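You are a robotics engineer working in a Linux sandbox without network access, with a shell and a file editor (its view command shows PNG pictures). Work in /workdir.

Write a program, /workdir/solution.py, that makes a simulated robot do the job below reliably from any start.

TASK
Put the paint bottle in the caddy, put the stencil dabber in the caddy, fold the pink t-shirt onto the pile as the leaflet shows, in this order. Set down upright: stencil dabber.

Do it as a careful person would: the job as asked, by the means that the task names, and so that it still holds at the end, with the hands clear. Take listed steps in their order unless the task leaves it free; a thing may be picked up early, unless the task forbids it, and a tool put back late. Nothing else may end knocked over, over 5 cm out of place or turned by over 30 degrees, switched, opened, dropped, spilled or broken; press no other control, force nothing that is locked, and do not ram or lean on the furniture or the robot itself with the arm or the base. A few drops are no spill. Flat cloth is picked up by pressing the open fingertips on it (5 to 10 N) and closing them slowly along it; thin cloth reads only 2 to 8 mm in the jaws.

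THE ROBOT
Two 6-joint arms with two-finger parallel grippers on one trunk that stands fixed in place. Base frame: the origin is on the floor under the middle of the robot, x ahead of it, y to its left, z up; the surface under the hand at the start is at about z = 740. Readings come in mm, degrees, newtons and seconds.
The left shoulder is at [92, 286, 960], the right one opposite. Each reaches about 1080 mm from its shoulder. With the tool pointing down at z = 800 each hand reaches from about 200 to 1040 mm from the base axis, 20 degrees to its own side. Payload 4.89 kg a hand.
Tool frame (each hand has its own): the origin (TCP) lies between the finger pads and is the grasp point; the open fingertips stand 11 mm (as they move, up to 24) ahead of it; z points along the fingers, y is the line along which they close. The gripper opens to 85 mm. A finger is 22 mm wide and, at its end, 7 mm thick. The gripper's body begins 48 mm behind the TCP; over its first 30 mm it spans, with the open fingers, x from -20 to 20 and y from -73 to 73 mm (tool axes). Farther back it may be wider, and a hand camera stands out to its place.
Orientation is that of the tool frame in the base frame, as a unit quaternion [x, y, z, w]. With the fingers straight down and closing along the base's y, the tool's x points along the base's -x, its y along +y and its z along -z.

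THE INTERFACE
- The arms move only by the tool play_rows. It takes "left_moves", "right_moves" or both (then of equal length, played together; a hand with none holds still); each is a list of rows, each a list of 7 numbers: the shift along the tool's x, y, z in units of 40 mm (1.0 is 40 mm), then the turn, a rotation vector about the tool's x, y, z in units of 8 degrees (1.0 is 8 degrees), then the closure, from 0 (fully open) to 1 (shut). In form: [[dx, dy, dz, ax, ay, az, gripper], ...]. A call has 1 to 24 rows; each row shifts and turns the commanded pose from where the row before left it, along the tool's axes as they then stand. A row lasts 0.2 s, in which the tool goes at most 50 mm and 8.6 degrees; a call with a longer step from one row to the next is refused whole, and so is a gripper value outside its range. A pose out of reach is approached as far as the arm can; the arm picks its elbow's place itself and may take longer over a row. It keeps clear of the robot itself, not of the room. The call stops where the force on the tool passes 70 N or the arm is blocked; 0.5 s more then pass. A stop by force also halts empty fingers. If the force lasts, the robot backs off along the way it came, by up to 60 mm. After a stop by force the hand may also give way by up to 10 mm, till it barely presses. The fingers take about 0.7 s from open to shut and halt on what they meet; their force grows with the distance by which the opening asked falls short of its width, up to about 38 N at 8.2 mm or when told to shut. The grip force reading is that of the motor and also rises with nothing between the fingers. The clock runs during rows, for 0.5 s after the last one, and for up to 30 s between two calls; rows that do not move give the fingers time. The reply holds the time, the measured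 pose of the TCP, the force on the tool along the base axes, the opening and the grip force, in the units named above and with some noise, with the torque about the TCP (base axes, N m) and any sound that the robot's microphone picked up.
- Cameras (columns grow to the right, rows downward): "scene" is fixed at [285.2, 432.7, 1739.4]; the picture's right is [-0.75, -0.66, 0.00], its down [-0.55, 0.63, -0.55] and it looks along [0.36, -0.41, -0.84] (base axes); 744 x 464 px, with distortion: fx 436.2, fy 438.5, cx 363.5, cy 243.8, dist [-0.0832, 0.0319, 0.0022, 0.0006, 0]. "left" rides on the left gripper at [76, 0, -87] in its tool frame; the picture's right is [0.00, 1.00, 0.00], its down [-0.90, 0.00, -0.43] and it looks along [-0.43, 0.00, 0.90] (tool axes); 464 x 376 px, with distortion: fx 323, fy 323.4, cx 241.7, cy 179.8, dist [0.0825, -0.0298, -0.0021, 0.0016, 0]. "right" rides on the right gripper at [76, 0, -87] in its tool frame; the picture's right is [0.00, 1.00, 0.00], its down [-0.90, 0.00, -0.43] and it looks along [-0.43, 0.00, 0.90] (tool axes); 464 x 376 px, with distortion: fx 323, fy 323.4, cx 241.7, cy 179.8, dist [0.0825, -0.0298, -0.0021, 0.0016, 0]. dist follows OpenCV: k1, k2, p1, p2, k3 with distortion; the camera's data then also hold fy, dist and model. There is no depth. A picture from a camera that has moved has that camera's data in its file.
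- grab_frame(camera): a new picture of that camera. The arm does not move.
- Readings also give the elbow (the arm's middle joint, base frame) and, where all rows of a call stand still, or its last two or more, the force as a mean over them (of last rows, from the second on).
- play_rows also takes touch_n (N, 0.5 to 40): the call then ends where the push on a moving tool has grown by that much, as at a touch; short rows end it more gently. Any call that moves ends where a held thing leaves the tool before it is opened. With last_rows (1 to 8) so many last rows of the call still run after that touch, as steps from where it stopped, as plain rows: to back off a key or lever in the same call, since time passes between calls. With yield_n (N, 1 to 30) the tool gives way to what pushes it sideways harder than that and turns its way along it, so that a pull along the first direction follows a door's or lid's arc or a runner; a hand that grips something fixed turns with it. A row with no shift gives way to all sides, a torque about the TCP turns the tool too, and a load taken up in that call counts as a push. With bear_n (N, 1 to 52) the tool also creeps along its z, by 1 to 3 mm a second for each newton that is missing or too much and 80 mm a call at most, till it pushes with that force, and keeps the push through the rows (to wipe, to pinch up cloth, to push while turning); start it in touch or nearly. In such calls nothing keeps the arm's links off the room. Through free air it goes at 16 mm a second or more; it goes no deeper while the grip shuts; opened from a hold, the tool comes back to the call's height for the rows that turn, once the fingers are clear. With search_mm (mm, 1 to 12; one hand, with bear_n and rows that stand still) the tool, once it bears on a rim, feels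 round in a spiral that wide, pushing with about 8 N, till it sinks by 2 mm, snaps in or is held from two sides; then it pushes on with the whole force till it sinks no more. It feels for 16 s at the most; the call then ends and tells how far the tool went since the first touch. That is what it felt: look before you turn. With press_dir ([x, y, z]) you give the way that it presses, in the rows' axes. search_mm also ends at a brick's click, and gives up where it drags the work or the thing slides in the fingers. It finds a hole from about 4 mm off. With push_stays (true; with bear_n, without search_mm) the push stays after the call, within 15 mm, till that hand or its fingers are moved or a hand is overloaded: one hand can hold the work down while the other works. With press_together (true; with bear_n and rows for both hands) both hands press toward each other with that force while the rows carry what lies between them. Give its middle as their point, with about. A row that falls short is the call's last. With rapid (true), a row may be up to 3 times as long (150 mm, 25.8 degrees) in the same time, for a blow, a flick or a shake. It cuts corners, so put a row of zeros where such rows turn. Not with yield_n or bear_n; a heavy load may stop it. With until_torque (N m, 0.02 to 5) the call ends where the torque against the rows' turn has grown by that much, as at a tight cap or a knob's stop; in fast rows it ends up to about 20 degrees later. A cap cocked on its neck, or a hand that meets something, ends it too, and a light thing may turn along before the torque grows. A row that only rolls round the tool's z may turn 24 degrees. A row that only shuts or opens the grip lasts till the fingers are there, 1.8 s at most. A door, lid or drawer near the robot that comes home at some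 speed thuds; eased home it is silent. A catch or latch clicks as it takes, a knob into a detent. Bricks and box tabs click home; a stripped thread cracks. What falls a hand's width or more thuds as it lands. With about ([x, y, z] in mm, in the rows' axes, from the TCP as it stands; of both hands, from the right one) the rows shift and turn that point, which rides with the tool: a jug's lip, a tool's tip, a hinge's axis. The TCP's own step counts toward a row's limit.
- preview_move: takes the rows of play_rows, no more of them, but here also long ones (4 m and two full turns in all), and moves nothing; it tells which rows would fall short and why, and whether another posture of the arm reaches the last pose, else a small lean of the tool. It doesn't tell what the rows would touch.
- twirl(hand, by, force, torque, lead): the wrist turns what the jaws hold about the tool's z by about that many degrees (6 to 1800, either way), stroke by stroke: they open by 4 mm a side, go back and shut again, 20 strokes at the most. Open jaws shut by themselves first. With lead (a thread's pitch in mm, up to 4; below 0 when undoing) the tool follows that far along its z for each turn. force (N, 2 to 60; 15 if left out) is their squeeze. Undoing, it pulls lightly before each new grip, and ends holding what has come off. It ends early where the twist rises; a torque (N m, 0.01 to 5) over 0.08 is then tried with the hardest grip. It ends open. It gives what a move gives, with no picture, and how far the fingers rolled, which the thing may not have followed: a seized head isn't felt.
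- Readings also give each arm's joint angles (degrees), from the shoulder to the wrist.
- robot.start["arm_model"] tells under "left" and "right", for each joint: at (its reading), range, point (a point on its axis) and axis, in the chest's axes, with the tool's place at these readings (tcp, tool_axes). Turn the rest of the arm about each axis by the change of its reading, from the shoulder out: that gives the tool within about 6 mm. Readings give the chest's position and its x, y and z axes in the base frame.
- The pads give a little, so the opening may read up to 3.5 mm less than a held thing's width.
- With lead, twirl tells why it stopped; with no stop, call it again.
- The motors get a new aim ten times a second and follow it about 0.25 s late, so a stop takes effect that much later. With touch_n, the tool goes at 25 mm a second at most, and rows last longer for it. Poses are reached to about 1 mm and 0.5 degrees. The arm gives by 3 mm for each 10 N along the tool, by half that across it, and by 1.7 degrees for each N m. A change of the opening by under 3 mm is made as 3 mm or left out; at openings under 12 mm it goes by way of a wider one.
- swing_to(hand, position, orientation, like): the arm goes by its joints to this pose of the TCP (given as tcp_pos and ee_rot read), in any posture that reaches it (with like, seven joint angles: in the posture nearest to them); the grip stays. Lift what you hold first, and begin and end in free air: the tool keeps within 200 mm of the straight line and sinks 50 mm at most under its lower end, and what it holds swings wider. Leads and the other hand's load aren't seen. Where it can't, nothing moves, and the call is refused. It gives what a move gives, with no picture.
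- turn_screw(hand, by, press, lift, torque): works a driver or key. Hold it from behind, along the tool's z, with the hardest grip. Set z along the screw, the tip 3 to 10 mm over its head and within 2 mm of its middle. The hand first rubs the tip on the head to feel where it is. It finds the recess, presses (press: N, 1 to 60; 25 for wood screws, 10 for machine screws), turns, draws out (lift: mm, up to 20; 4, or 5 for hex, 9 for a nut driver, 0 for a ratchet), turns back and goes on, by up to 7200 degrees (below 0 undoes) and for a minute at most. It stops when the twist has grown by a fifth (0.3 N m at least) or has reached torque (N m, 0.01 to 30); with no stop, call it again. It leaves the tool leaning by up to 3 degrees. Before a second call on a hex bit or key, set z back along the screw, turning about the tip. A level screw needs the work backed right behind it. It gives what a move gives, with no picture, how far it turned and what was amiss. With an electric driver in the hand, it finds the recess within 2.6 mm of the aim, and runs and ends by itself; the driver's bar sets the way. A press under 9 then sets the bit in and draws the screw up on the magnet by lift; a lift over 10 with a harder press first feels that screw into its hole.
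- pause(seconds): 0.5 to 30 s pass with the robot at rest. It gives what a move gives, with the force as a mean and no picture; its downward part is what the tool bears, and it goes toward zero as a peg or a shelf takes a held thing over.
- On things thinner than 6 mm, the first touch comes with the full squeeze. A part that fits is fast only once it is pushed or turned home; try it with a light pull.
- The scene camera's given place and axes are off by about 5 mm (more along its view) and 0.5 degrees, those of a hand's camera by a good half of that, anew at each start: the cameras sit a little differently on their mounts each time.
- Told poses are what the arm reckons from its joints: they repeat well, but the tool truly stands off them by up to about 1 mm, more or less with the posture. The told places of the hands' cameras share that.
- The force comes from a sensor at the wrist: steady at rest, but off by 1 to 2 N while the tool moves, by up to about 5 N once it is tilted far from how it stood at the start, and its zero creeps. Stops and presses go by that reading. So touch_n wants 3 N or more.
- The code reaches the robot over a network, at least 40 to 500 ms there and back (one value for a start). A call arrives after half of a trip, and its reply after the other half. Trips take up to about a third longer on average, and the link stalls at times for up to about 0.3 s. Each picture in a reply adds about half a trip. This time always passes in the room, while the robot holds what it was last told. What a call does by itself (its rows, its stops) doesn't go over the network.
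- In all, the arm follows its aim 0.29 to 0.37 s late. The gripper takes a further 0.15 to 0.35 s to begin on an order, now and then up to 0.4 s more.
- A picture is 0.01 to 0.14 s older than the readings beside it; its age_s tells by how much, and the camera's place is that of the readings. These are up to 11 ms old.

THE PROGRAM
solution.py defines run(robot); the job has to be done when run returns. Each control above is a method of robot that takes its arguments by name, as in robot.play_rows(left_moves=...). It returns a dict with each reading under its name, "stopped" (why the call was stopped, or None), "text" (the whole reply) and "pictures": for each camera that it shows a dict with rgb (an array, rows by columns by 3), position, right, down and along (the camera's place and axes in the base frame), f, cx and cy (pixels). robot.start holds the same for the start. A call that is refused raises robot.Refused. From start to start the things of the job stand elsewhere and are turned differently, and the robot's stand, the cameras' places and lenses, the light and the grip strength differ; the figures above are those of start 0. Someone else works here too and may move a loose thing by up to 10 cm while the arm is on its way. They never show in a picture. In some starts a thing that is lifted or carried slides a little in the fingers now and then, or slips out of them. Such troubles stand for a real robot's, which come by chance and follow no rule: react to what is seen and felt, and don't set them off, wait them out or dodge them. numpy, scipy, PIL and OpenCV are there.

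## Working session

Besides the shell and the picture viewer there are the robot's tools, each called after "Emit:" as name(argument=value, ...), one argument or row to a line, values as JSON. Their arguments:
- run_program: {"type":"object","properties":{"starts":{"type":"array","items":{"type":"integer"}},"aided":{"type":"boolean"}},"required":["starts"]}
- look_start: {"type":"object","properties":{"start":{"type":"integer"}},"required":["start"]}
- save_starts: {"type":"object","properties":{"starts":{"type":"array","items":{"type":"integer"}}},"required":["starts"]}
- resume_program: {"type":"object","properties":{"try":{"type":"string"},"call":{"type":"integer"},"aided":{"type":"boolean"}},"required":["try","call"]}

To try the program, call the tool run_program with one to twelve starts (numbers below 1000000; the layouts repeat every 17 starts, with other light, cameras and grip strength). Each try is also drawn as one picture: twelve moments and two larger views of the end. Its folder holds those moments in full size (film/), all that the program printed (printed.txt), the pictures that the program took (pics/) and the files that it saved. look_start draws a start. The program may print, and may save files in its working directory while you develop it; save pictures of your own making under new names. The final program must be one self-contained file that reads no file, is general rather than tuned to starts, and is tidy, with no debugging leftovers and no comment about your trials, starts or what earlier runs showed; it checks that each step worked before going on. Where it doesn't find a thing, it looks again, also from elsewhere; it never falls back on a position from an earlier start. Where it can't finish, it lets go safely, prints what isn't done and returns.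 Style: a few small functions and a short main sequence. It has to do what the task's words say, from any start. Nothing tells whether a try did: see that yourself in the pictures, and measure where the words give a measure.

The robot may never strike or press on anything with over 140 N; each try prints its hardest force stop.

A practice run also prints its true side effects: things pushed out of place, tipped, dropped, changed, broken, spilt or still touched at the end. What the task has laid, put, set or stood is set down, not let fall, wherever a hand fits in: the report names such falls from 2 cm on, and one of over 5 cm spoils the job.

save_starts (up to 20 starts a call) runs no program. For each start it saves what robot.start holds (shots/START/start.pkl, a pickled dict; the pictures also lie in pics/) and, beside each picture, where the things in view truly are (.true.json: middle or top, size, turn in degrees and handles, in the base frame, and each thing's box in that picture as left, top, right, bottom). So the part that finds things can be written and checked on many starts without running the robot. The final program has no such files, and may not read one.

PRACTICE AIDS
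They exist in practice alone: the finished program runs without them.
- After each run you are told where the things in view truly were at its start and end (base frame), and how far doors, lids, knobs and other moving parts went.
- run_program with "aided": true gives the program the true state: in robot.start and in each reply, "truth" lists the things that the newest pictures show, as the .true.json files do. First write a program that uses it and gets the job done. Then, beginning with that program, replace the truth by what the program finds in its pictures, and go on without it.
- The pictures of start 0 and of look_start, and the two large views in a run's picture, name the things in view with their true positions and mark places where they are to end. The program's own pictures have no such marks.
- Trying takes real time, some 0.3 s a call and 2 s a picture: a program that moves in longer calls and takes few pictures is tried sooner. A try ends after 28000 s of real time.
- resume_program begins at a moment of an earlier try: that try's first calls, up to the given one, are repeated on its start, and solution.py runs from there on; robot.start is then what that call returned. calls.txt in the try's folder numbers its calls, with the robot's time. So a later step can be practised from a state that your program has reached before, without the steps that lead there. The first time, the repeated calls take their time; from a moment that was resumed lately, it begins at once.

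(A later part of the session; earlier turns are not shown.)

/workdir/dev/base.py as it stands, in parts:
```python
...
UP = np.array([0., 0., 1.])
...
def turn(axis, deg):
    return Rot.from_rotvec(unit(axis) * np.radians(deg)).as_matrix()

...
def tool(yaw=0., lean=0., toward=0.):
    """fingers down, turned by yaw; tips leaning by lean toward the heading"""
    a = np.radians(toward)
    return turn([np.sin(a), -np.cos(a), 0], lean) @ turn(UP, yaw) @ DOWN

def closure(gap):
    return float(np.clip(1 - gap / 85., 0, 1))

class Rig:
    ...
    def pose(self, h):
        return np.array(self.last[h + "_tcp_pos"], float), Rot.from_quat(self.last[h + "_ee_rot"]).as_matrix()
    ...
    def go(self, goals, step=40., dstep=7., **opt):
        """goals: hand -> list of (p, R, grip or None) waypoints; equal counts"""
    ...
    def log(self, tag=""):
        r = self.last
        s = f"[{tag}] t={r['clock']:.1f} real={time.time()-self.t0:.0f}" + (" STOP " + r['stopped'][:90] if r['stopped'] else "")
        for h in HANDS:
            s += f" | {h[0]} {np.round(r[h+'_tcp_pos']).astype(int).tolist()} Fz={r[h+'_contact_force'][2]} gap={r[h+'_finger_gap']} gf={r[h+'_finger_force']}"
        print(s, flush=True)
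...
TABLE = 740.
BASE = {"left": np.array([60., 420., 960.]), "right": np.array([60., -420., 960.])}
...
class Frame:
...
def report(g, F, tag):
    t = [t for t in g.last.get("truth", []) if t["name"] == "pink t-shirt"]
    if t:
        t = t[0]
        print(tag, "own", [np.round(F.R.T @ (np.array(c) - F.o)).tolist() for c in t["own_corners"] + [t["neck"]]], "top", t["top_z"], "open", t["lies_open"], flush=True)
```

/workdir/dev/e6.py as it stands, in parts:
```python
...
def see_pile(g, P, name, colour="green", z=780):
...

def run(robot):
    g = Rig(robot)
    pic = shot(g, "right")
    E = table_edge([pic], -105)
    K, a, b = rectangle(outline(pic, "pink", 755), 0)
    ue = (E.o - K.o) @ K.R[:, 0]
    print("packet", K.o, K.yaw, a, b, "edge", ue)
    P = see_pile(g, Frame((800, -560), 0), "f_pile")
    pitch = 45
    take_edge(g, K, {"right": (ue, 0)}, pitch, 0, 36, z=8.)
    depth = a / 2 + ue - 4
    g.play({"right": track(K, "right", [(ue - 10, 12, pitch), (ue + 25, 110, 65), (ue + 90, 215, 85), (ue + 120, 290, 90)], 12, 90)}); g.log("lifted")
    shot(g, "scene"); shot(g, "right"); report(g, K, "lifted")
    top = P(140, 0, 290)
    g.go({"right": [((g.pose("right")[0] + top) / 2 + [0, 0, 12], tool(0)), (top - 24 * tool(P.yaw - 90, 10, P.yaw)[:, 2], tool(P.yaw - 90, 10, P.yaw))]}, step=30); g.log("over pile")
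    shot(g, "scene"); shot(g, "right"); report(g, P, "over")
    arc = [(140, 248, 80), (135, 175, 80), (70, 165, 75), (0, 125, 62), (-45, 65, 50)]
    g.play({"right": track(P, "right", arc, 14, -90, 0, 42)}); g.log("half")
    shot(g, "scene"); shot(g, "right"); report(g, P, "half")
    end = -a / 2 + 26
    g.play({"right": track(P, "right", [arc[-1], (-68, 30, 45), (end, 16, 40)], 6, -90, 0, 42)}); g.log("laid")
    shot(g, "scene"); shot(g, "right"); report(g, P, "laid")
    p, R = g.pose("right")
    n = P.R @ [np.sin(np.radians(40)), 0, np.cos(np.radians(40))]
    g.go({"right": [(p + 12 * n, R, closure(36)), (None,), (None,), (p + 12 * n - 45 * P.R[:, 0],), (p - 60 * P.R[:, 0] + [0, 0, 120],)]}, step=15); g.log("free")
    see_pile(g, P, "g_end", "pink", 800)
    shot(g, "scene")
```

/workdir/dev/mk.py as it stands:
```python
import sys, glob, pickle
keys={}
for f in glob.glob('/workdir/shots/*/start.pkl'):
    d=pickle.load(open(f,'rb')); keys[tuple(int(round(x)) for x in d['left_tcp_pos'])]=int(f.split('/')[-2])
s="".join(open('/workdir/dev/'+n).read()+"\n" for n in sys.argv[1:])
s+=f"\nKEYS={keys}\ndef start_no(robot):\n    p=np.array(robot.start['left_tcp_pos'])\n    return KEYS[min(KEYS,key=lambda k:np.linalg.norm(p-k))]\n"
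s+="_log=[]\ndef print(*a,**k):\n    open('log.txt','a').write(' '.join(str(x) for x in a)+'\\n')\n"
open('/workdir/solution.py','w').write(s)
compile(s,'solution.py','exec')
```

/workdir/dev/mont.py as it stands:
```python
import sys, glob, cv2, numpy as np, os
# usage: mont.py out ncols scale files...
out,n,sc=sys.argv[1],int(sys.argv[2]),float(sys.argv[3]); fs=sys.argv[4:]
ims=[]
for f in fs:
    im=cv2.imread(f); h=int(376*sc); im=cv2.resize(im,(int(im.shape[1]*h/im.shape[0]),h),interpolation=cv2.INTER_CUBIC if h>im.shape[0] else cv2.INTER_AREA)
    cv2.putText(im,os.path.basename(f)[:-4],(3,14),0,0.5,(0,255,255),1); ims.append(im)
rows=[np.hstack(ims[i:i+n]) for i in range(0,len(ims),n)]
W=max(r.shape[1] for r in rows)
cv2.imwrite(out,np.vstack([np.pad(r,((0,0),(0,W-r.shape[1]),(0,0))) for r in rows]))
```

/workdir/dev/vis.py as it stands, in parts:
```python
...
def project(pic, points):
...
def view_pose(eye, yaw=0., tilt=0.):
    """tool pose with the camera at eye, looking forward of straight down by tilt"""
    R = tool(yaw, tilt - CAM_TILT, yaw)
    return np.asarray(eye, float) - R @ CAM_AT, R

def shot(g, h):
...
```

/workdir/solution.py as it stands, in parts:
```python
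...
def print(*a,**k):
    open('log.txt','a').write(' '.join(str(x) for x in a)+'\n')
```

View /tmp/m.png

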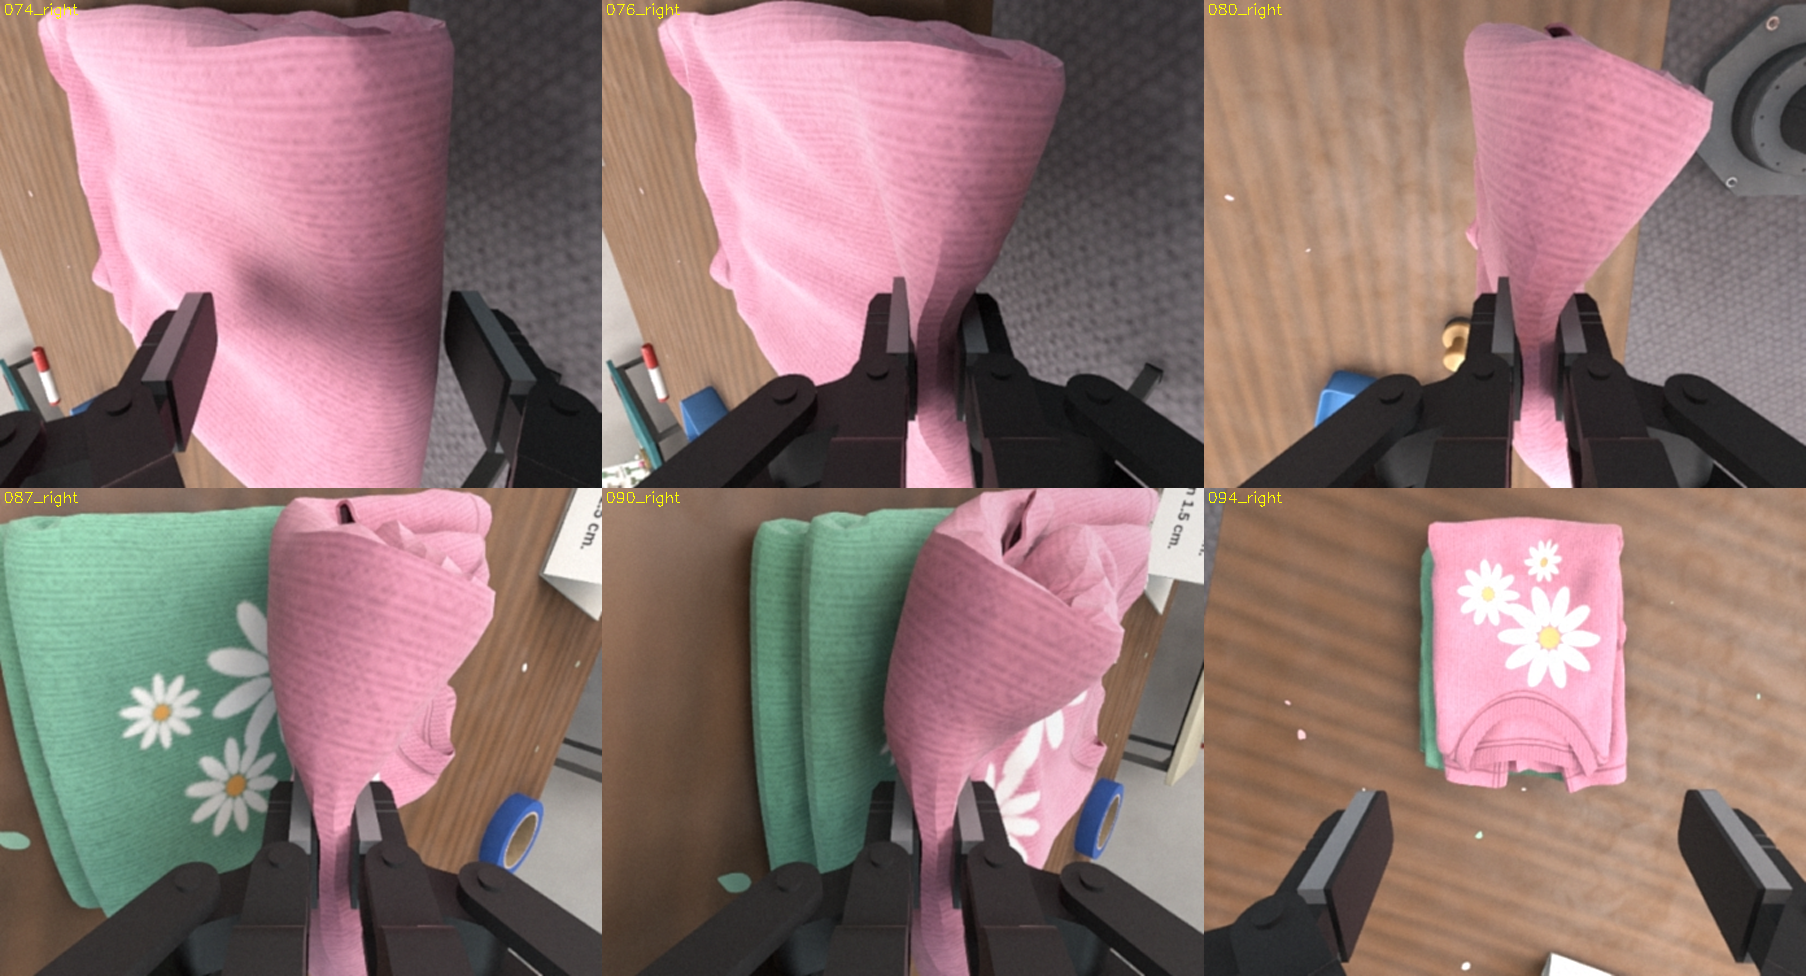

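View /tmp/m2.png

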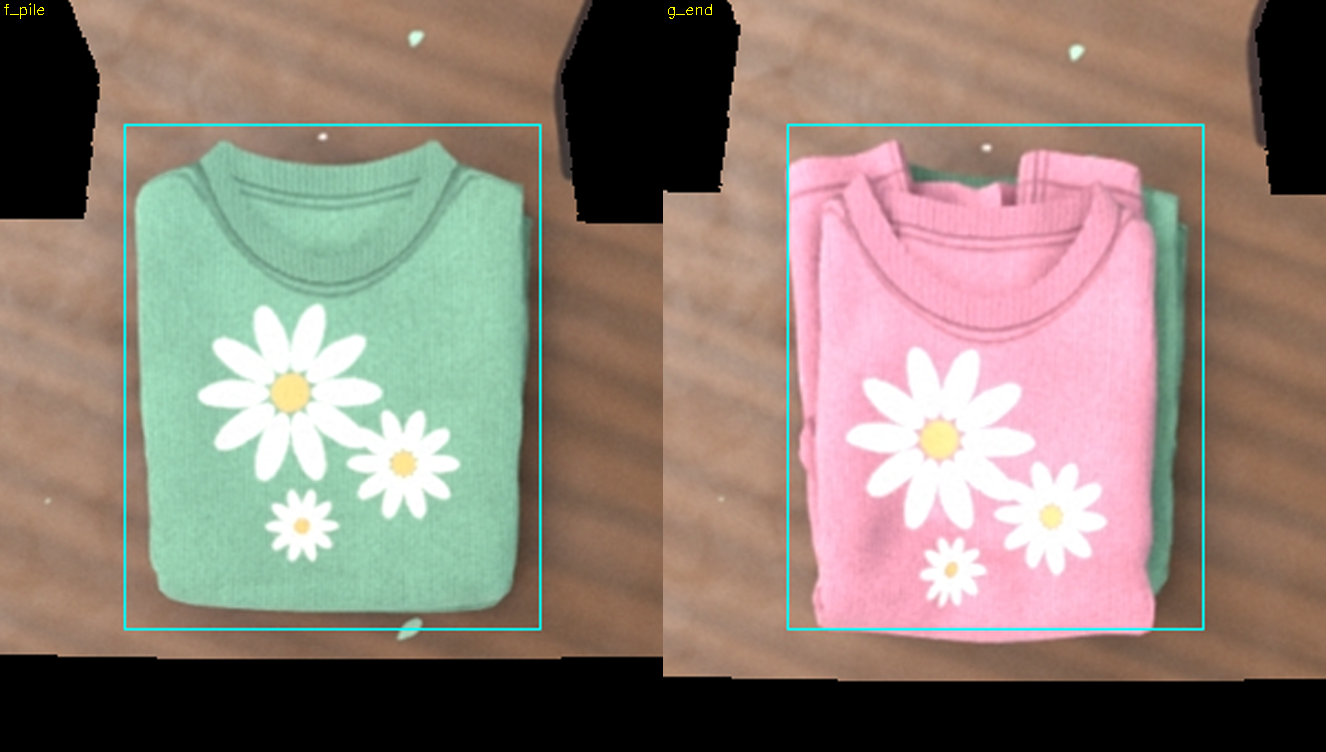

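```bash
cd /workdir/dev
tail -5 ../runs/008_start8/calls.txt
python3 - <<'EOF'
s=open('e6.py').read()
open('lib6.py','w').write(s[:s.index("def run(robot):")])
EOF
cat > e7.py <<'EOF'
def side(g, P, name):
    g.go({"right": [(g.pose("right")[0] * [1, 1, 0] + [0, 0, 960],), (*view_pose(P(0, 290, 230), P.yaw - 90, 60), 0.), (*view_pose(P(0, 290, 100), P.yaw - 90, 76), 0.)]}, step=48, dstep=8.4)
    pic = shot(g, "right"); g.log(name); report(g, P, name)
    im = cv2.resize(pic["rgb"][..., ::-1], None, fx=3, fy=3, interpolation=cv2.INTER_CUBIC)
    for z in (42, 57, 72, 87):
        for v, c in ((85, (0, 255, 255)),):
            q = (project(pic, [P(-130, v, z), P(130, v, z)]) * 3 + 1).astype(int)
            cv2.line(im, tuple(q[0]), tuple(q[1]), c, 1)
    cv2.imwrite(name + ".png", im[250:800])

def run(robot):
    g = Rig(robot)
    P = Frame((807.4, -575.7), 18.3)
    side(g, P, "s0")
    R = tool(P.yaw)
    g.go({"right": [(P(0, 200, 220),)]}, step=48)
    for v in (75, 10, -55):
        g.go({"right": [(P(-100, v, 130), R, 1.)]}, step=48, dstep=8.4)
        g.go({"right": [(P(-100, v, 42 + 24 + 6),)]}, step=10); g.log("press")
        g.go({"right": [(P(-100, v, 150),)]}, step=20)
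        shot(g, "scene"); report(g, P, "pressed")
    side(g, P, "s1")
    see_pile(g, P, "g_end", "pink", 800)
EOF
python3 mk.py base.py vis.py lib4.py lib6.py e7.py
```

```text
73 111.5 s grab_frame
74 115.3 s play_rows
75 119.3 s play_rows
76 119.4 s grab_frame
77 119.6 s grab_frame
```

Emit:
resume_program(
  try="008_start8",
  call=75,
  aided=true,
)

```text
start 8: the program ran to its end; ended at 150 s after 19 calls; force stops 0; side effects: none; picture: runs/009_start8/film.png
truly, at the start (base frame, mm): paint bottle middle [735.0, 200.0, 782.0], turned -16.0 degrees; caddy top [854.0, 248.0, 744.0], turned -109.0 degrees; stencil dabber middle [746.0, 131.0, 768.0], turned 115.0 degrees; pink t-shirt middle [850.0, -121.0, 742.0], its own corners (two of the hem, then the upper outer ends) [[608.0, -271.0, 742.0], [630.0, 61.0, 742.0], [982.0, 123.0, 743.0], [947.0, -380.0, 743.0]], the middle of its top edge [1052.0, -134.0, 742.0], 100% lying open; caddy middle [854.0, 248.0, 757.0], turned -109.0 degrees
truly, at the end (base frame, mm): paint bottle middle [735.0, 200.0, 782.0], turned -16.0 degrees; caddy top [854.0, 248.0, 744.0], turned -109.0 degrees; stencil dabber middle [746.0, 131.0, 768.0], turned 115.0 degrees; pink t-shirt middle [781.0, -581.0, 794.0], its own corners (two of the hem, then the upper outer ends) [[898.0, -503.0, 794.0], [914.0, -567.0, 793.0], [762.0, -503.0, 795.0], [813.0, -637.0, 799.0]], the middle of its top edge [878.0, -551.0, 798.0], 25% lying open; folded green t-shirt middle [810.0, -580.0, 771.0], turned -72.0 degrees; folded green t-shirt middle [812.0, -584.0, 750.0], turned -75.0 degrees
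```

```bash
cd /workdir/runs/009_start8; cut -c1-250 log.txt;  python3 ../../dev/mont.py /tmp/m.png 1 1 s0.png s1.png
```

```text
[s0] t=123.5 real=5 | l [398, 329, 1051] Fz=0.3 gap=85.2 gf=0.1 | r [753, -410, 845] Fz=-2.6 gap=85.2 gf=0.1
s0 own [[109.0, 41.0, 54.0], [104.0, -25.0, 53.0], [-19.0, 83.0, 55.0], [-13.0, -59.0, 59.0], [77.0, 2.0, 57.0]] top 830.0 open 0.25
[press] t=130.2 real=14 | l [398, 329, 1051] Fz=0.3 gap=85.2 gf=0.1 | r [689, -536, 813] Fz=1.7 gap=0.0 gf=17.9
pressed own [[109.0, 41.0, 54.0], [104.0, -25.0, 53.0], [-19.0, 83.0, 55.0], [-13.0, -59.0, 59.0], [76.0, 3.0, 57.0]] top 821.0 open 0.25
[press] t=134.9 real=27 | l [398, 329, 1051] Fz=0.4 gap=85.2 gf=0.1 | r [710, -598, 814] Fz=5.0 gap=0.0 gf=17.9
pressed own [[109.0, 41.0, 54.0], [104.0, -25.0, 53.0], [-19.0, 83.0, 55.0], [-13.0, -59.0, 59.0], [76.0, 3.0, 57.0]] top 820.0 open 0.25
[press] t=139.8 real=40 | l [398, 329, 1051] Fz=0.0 gap=85.2 gf=0.1 | r [730, -660, 816] Fz=7.1 gap=0.0 gf=17.4
pressed own [[109.0, 41.0, 54.0], [104.0, -25.0, 53.0], [-20.0, 83.0, 55.0], [-14.0, -60.0, 59.0], [75.0, 1.0, 58.0]] top 820.0 open 0.25
[s1] t=145.7 real=50 | l [398, 329, 1051] Fz=0.4 gap=85.2 gf=0.1 | r [753, -410, 844] Fz=-3.7 gap=85.2 gf=0.1
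s1 own [[109.0, 41.0, 54.0], [104.0, -25.0, 53.0], [-20.0, 83.0, 55.0], [-14.0, -60.0, 59.0], [75.0, 1.0, 58.0]] top 820.0 open 0.25
g_end [ 796.3 -567.   740. ] 18.0 229 167 rel [[-7.8 11.7]] -0.3
[{'name': 'folded green t-shirt', 'centre': [810.0, -580.0, 771.0], 'size': [189.0, 229.0, 21.0], 'yaw': -72.0, 'tilt': 0, 'foot_top_z': [761.0, 782.0]}, {'name': 'folded green t-shirt', 'centre': [812.0, -584.0, 750.0], 'size': [189.0, 229.0, 21.0],
g_end own [[109.0, 41.0, 54.0], [104.0, -25.0, 53.0], [-20.0, 83.0, 55.0], [-14.0, -60.0, 59.0], [75.0, 1.0, 58.0]] top 820.0 open 0.25
```

View /tmp/m.png

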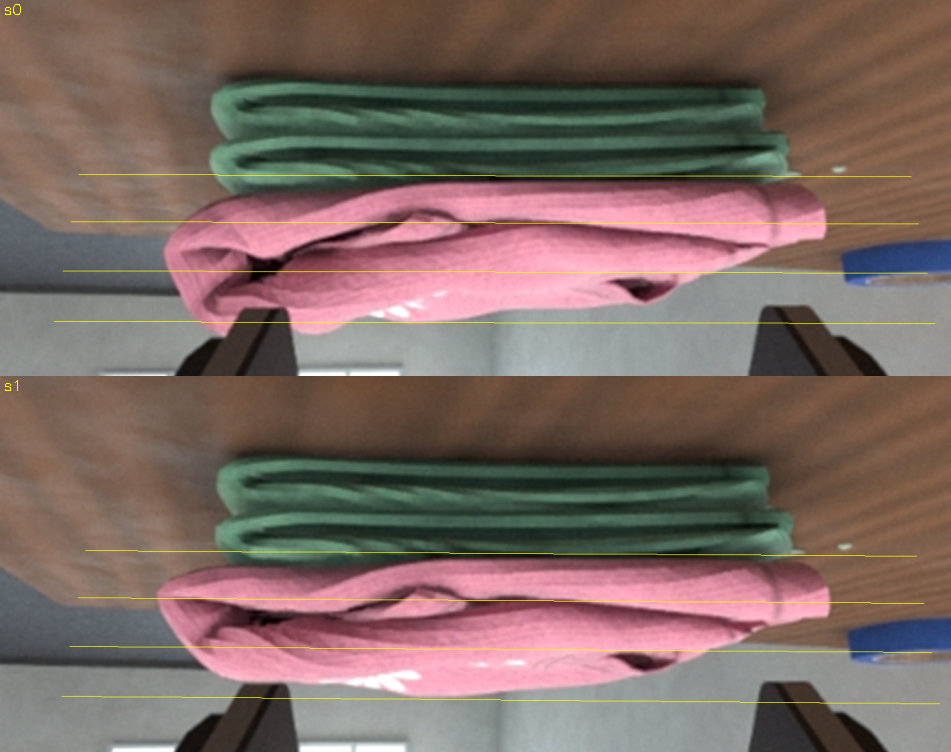

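```bash
cd /workdir/dev
cat > e5.py <<'EOF'
import re
def edge_tool(side, pitch, splay):
    return turn([0, 1, 0], pitch) @ turn(UP, -side * splay) @ tool(-side * 90, 90, 0)

def run(robot):
    g = Rig(robot)
    h, s = "right", -1
    g.go({h: ((550, -250, 1000), tool(90), 0.), "left": ((400, 400, 1050), tool(0), 0.)}, step=48, dstep=8.4)
    for z, pitches in ((743, (40, 50, 60, 70)), (985, (75,))):
      for pitch in pitches:
        for splay in (14, 0, -15, -30):
            out = []
            for y in (-100, -200, -300, -400):
                R = edge_tool(s, pitch, splay)
                P = np.array([640, y, z + 0.]) - 24 * R[:, 2]
                rows = g.rows(h, [(P + [0, 0, 60], R, 0), (P, R, 0), (P - [440, 0, 0], R, 0)])
                t = robot.preview_move(**{h + "_moves": rows})["text"]
                m = re.search(r"\(row (\d): (.*?); short by ([\d.]+)", t)
                x = 200 + float(m.group(3)) if m else 200
                w = np.array([x, y, z]) - 266 * R[:, 2]
                out.append(f"{x:4.0f} r={np.hypot(*(w - BASE[h])[:2]):4.0f} " + (m.group(1) + m.group(2)[-8:] if m else "-"))
            print(z, pitch, splay, " | ".join(out))
EOF
python3 mk.py base.py e5.py
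```

```text
(no output)
```

Emit:
run_program(
  starts=[8],
  aided=true,
)

```text
start 8: the program ran to its end; ended at 12 s after 81 calls; force stops 0; side effects: none; picture: runs/010_start8/film.png
truly, at the start (base frame, mm): paint bottle middle [735.0, 200.0, 782.0], turned -16.0 degrees; caddy top [854.0, 248.0, 744.0], turned -109.0 degrees; stencil dabber middle [746.0, 131.0, 768.0], turned 115.0 degrees; pink t-shirt middle [850.0, -121.0, 742.0], its own corners (two of the hem, then the upper outer ends) [[608.0, -271.0, 742.0], [630.0, 61.0, 742.0], [982.0, 123.0, 743.0], [947.0, -380.0, 743.0]], the middle of its top edge [1052.0, -134.0, 742.0], 100% lying open; caddy middle [854.0, 248.0, 757.0], turned -109.0 degrees
truly, at the end (base frame, mm): paint bottle middle [735.0, 200.0, 782.0], turned -16.0 degrees; caddy top [854.0, 248.0, 744.0], turned -109.0 degrees; stencil dabber middle [746.0, 131.0, 768.0], turned 115.0 degrees; pink t-shirt middle [850.0, -121.0, 742.0], its own corners (two of the hem, then the upper outer ends) [[608.0, -271.0, 742.0], [630.0, 61.0, 742.0], [982.0, 123.0, 743.0], [947.0, -380.0, 743.0]], the middle of its top edge [1052.0, -134.0, 742.0], 100% lying open
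```

```bash
cd /workdir; cat runs/010_start8/log.txt
```

```text
743 40 14  469 r= 332 3t's body |  473 r= 266 3t's body |  527 r= 275 3t's body |  547 r= 293 3t's body
743 40 0  463 r= 377 3t's body |  472 r= 303 3t's body |  504 r= 269 3t's body |  536 r= 273 3t's body
743 40 -15  296 r= 391 3t's body |  463 r= 355 3t's body |  472 r= 286 3t's body |  510 r= 268 3t's body
743 40 -30  290 r= 456 3t's body |  290 r= 357 3t's body |  463 r= 340 3t's body |  467 r= 277 3t's body
743 50 14  316 r= 271 3t's body |  445 r= 269 3t's body |  495 r= 275 3t's body |  492 r= 270 3t's body
743 50 0  290 r= 325 3t's body |  379 r= 265 3t's body |  472 r= 269 3t's body |  500 r= 270 3t's body
743 50 -15  290 r= 394 3t's body |  290 r= 296 3t's body |  415 r= 268 3t's body |  483 r= 273 3t's body
743 50 -30  284 r= 459 3t's body |  286 r= 361 3t's body |  324 r= 278 3t's body |  438 r= 276 3t's body
743 60 14  276 r= 270 3t's body |  403 r= 265 3t's body |  454 r= 271 3t's body |  467 r= 281 3t's body
743 60 0  276 r= 331 3t's body |  347 r= 269 3t's body |  431 r= 267 3t's body |  461 r= 269 3t's body
743 60 -15  276 r= 399 3t's body |  276 r= 302 3t's body |  380 r= 269 3t's body |  437 r= 264 3t's body
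743 60 -30  275 r= 464 3t's body |  275 r= 367 3t's body |  304 r= 284 3t's body |  397 r= 269 3t's body
743 70 14  261 r= 279 3t's body |  380 r= 279 3t's body |  426 r= 283 3t's body |  429 r= 284 3t's body
743 70 0  261 r= 338 3t's body |  325 r= 281 3t's body |  405 r= 281 3t's body |  432 r= 282 3t's body
743 70 -15  261 r= 405 3t's body |  261 r= 310 3t's body |  357 r= 282 3t's body |  411 r= 278 3t's body
743 70 -30  260 r= 469 3t's body |  261 r= 374 3t's body |  263 r= 282 3t's body |  371 r= 278 3t's body
985 75 14  200 r= 266 - |  200 r= 172 - |  281 r= 164 3t's body |  308 r= 187 3t's body
985 75 0  200 r= 328 - |  200 r= 231 - |  226 r= 154 3t's body |  284 r= 156 3t's body
985 75 -15  200 r= 396 - |  200 r= 298 - |  200 r= 203 - |  232 r= 138 3t's body
985 75 -30  200 r= 460 - |  200 r= 362 - |  200 r= 265 - |  205 r= 175 3t's body
```

```bash
cd /workdir
cd runs; python3 ../dev/mont.py /tmp/m.png 4 0.8 006_start1/c_one.png 006_start1/d_two.png 006_start2/c_one.png 006_start2/d_two.png 006_start9/c_one.png 006_start9/d_two.png 006_start0/c_one.png 006_start0/d_two.png; grep -h "pinch\|own\|crease" 006_start1/log.txt 006_start2/log.txt 006_start0/log.txt | cut -c1-200
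```

```text
a_flat own [[2.0, -169.0, 2.0], [-6.0, 164.0, 2.0], [339.0, 258.0, 3.0], [351.0, -247.0, 3.0], [433.0, 8.0, 2.0]] top 748.0 open 1.0
b_slid own [[1.0, -162.0, -18.0], [8.0, 165.0, -20.0], [342.0, 250.0, 2.0], [336.0, -254.0, 3.0], [426.0, -4.0, 2.0]] top 747.0 open 1.0
[pinch] t=23.4 real=64 | l [423, -235, 766] Fz=8.9 gap=3.6 gf=23.4 | r [722, -323, 766] Fz=7.8 gap=2.2 gf=23.7
c_one own [[5.0, -34.0, 14.0], [11.0, 162.0, -19.0], [346.0, 248.0, 2.0], [331.0, 70.0, 13.0], [428.0, -5.0, 2.0]] top 771.0 open 0.73
crease [np.float64(81.04919263367246), np.float64(84.70486649786292)]
[pinch] t=39.8 real=152 | l [417, 63, 766] Fz=9.8 gap=2.5 gf=23.9 | r [713, 159, 766] Fz=6.7 gap=1.4 gf=24.2
d_two own [[7.0, -31.0, 11.0], [6.0, 27.0, 11.0], [348.0, -56.0, 15.0], [331.0, 66.0, 14.0], [432.0, 2.0, 2.0]] top 770.0 open 0.49
creases [[87.9, 91.5, 90.0], [-83.8, -84.6, -82.4]]
a_flat own [[-3.0, -166.0, 2.0], [-1.0, 167.0, 2.0], [345.0, 251.0, 3.0], [343.0, -253.0, 3.0], [432.0, -1.0, 2.0]] top 748.0 open 1.0
b_slid own [[-1.0, -166.0, -9.0], [10.0, 163.0, -20.0], [342.0, 252.0, 3.0], [342.0, -252.0, 2.0], [429.0, 0.0, 2.0]] top 747.0 open 1.0
[pinch] t=26.0 real=70 | l [522, -455, 766] Fz=4.2 gap=2.9 gf=41.9 | r [825, -543, 766] Fz=7.6 gap=2.2 gf=41.9
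c_one own [[31.0, -47.0, 26.0], [22.0, 162.0, -30.0], [345.0, 251.0, 2.0], [354.0, 63.0, 8.0], [430.0, -2.0, 2.0]] top 768.0 open 0.74
crease [np.float64(81.45211870097489), np.float64(86.4386033847588)]
[pinch] t=44.0 real=137 | l [506, -165, 766] Fz=6.1 gap=2.5 gf=41.7 | r [800, -61, 766] Fz=6.3 gap=2.2 gf=41.3
d_two own [[24.0, -38.0, 29.0], [2.0, 34.0, 10.0], [343.0, -60.0, 17.0], [353.0, 64.0, 9.0], [431.0, -2.0, 2.0]] top 770.0 open 0.48
creases [[88.5, 86.4, 83.5], [-79.9, -83.9, -88.3]]
a_flat own [[1.0, -165.0, 2.0], [0.0, 168.0, 2.0], [346.0, 253.0, 3.0], [347.0, -251.0, 3.0], [435.0, 2.0, 2.0]] top 750.0 open 1.0
b_slid own [[4.0, -165.0, -9.0], [7.0, 164.0, -16.0], [346.0, 253.0, 3.0], [347.0, -250.0, 3.0], [434.0, 2.0, 2.0]] top 749.0 open 1.0
[pinch] t=24.0 real=54 | l [522, -285, 767] Fz=7.0 gap=3.5 gf=37.7 | r [820, -374, 766] Fz=7.1 gap=1.9 gf=37.5
c_one own [[5.0, -4.0, 16.0], [5.0, 167.0, -12.0], [346.0, 255.0, 2.0], [343.0, 71.0, 12.0], [433.0, 3.0, 2.0]] top 759.0 open 0.75
crease [np.float64(77.2873686101143), np.float64(81.91076172091087)]
[pinch] t=46.1 real=179 | l [518, 10, 766] Fz=7.5 gap=3.2 gf=37.6 | r [823, 106, 767] Fz=5.0 gap=2.6 gf=5.4
d_two own [[8.0, -11.0, 14.0], [8.0, 11.0, 12.0], [348.0, -68.0, 19.0], [345.0, 66.0, 13.0], [434.0, 1.0, 2.0]] top 769.0 open 0.48
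creases [[81.4, 82.2, 81.3], [-83.3, -85.3, -86.8]]
pulled own [[-93.0, -26.0, 250.0], [-81.0, 12.0, 248.0], [112.0, -77.0, 19.0], [110.0, 56.0, 12.0], [199.0, -10.0, 2.0]] top 1002.0 open 0.33
over collar own [[167.0, -14.0, 95.0], [182.0, 22.0, 67.0], [110.0, -77.0, 19.0], [109.0, 56.0, 12.0], [199.0, -11.0, 2.0]] top 837.0 open 0.24
e_packet own [[106.0, -12.0, 2.0], [97.0, 21.0, 4.0], [2.0, -68.0, 17.0], [9.0, 66.0, 12.0], [94.0, -5.0, 2.0]] top 788.0 open 0.24
```

View /tmp/m.png

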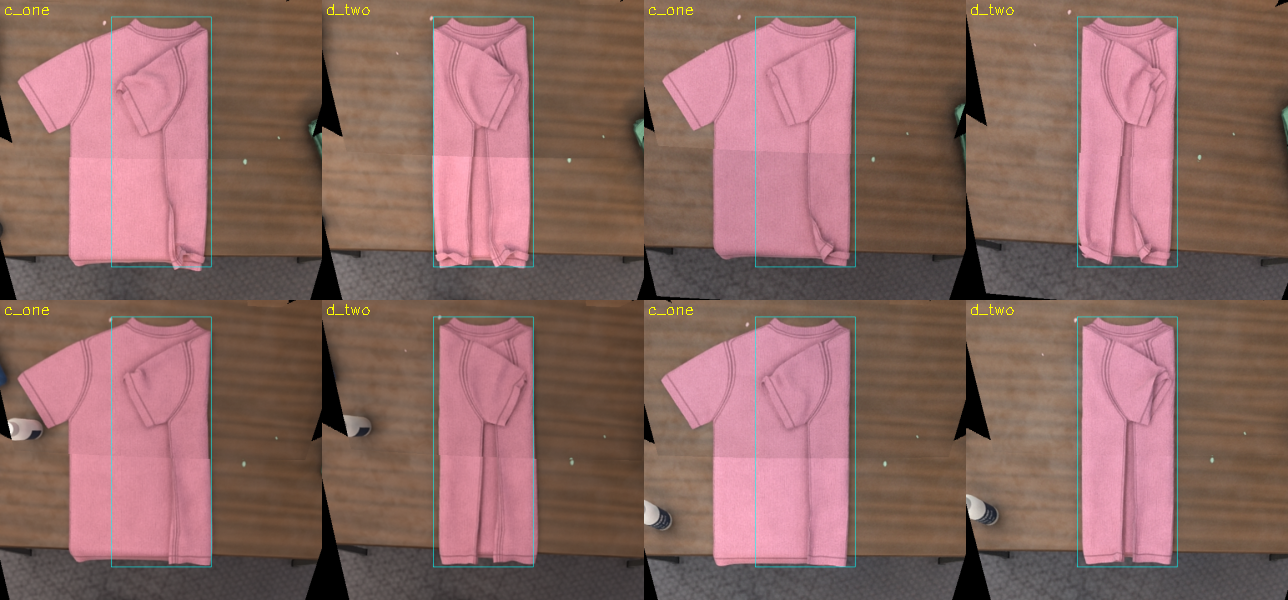

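```bash
cd /workdir
cd dev; cat > e8.py <<'EOF'
def run(robot):
    g = Rig(robot)
    store = []
    def look(tag):
        pic = shot(g, "left"); pic["truth"] = g.last["truth"]; pic["tag"] = tag; pic["pose"] = g.pose("left"); pic["gap"] = g.last["left_finger_gap"]
        store.append(pic); pickle.dump(store, open("store.pkl", "wb"))
        for t in pic["truth"]:
            if "centre" in t:
                if t["name"] in known and np.linalg.norm(np.subtract(known[t["name"]]["centre"], t["centre"])) > 4:
                    print("  changed", tag, t["name"], known[t["name"]]["centre"], t["centre"], t.get("tilt"))
                known[t["name"]] = t
    known = {t["name"]: t for t in robot.start["truth"] if "centre" in t}
    for x, tilt in ((500, 8), (700, 14)):
        g.go({"left": (*view_pose((x, 160, 1180), 0, tilt), 0.)}, step=48, dstep=8.4); look("survey")
    for name, zg, side in (("paint bottle", 50, 1), ("stencil dabber", 46, -1)):
        def at(z): return np.array([*known[name]["centre"][:2], TABLE + z])
        other = known["stencil dabber" if side > 0 else "caddy"]["centre"]
        d = np.subtract(other, at(0)); yaw = (np.degrees(np.arctan2(d[1], d[0])) + 90) % 180 - 90
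        R = tool(yaw)
        for z in (230, 125):
            g.go({"left": (at(z), R, 0.)}, step=48, dstep=8.4); look(f"hover{z}")
        g.go({"left": (at(zg), R, closure(62))}, step=25); look("around")
        g.last = robot.play_rows(left_moves=[[0] * 6 + [1.]]); g.grip["left"] = 1.; g.log("grip"); look("grip")
        g.go({"left": (at(zg + 60),)}, step=20); g.log("lift"); look("lift")
        def spot(z):
            c = known["caddy"]; yaw = (c["yaw"] + 90 + 90) % 180 - 90
            return Frame(c["centre"], yaw)(side * 31, 0, z), tool(yaw)
        g.go({"left": spot(zg + 60)}, step=30); g.log("over"); look("over")
        g.go({"left": [spot(zg + 60), spot(zg + 20)]}, step=20); g.log("in")
        g.go({"left": spot(zg - 6)}, step=5, touch_n=5); g.log("down")
        g.go({"left": [(None, None, closure(g.last["left_finger_gap"] + 16)), (None,), (None,), (None,), (spot(130)[0],)]}, step=25); g.log("free"); look("free")
        g.go({"left": (*view_pose(spot(300)[0], 0, 0), 0.)}, step=48, dstep=8.4); look("check")
    c = known["stencil dabber"]["centre"]
    print(known["paint bottle"], known["stencil dabber"], known["caddy"])
EOF
python3 mk.py base.py vis.py e8.py
```

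```text
(no output)
```

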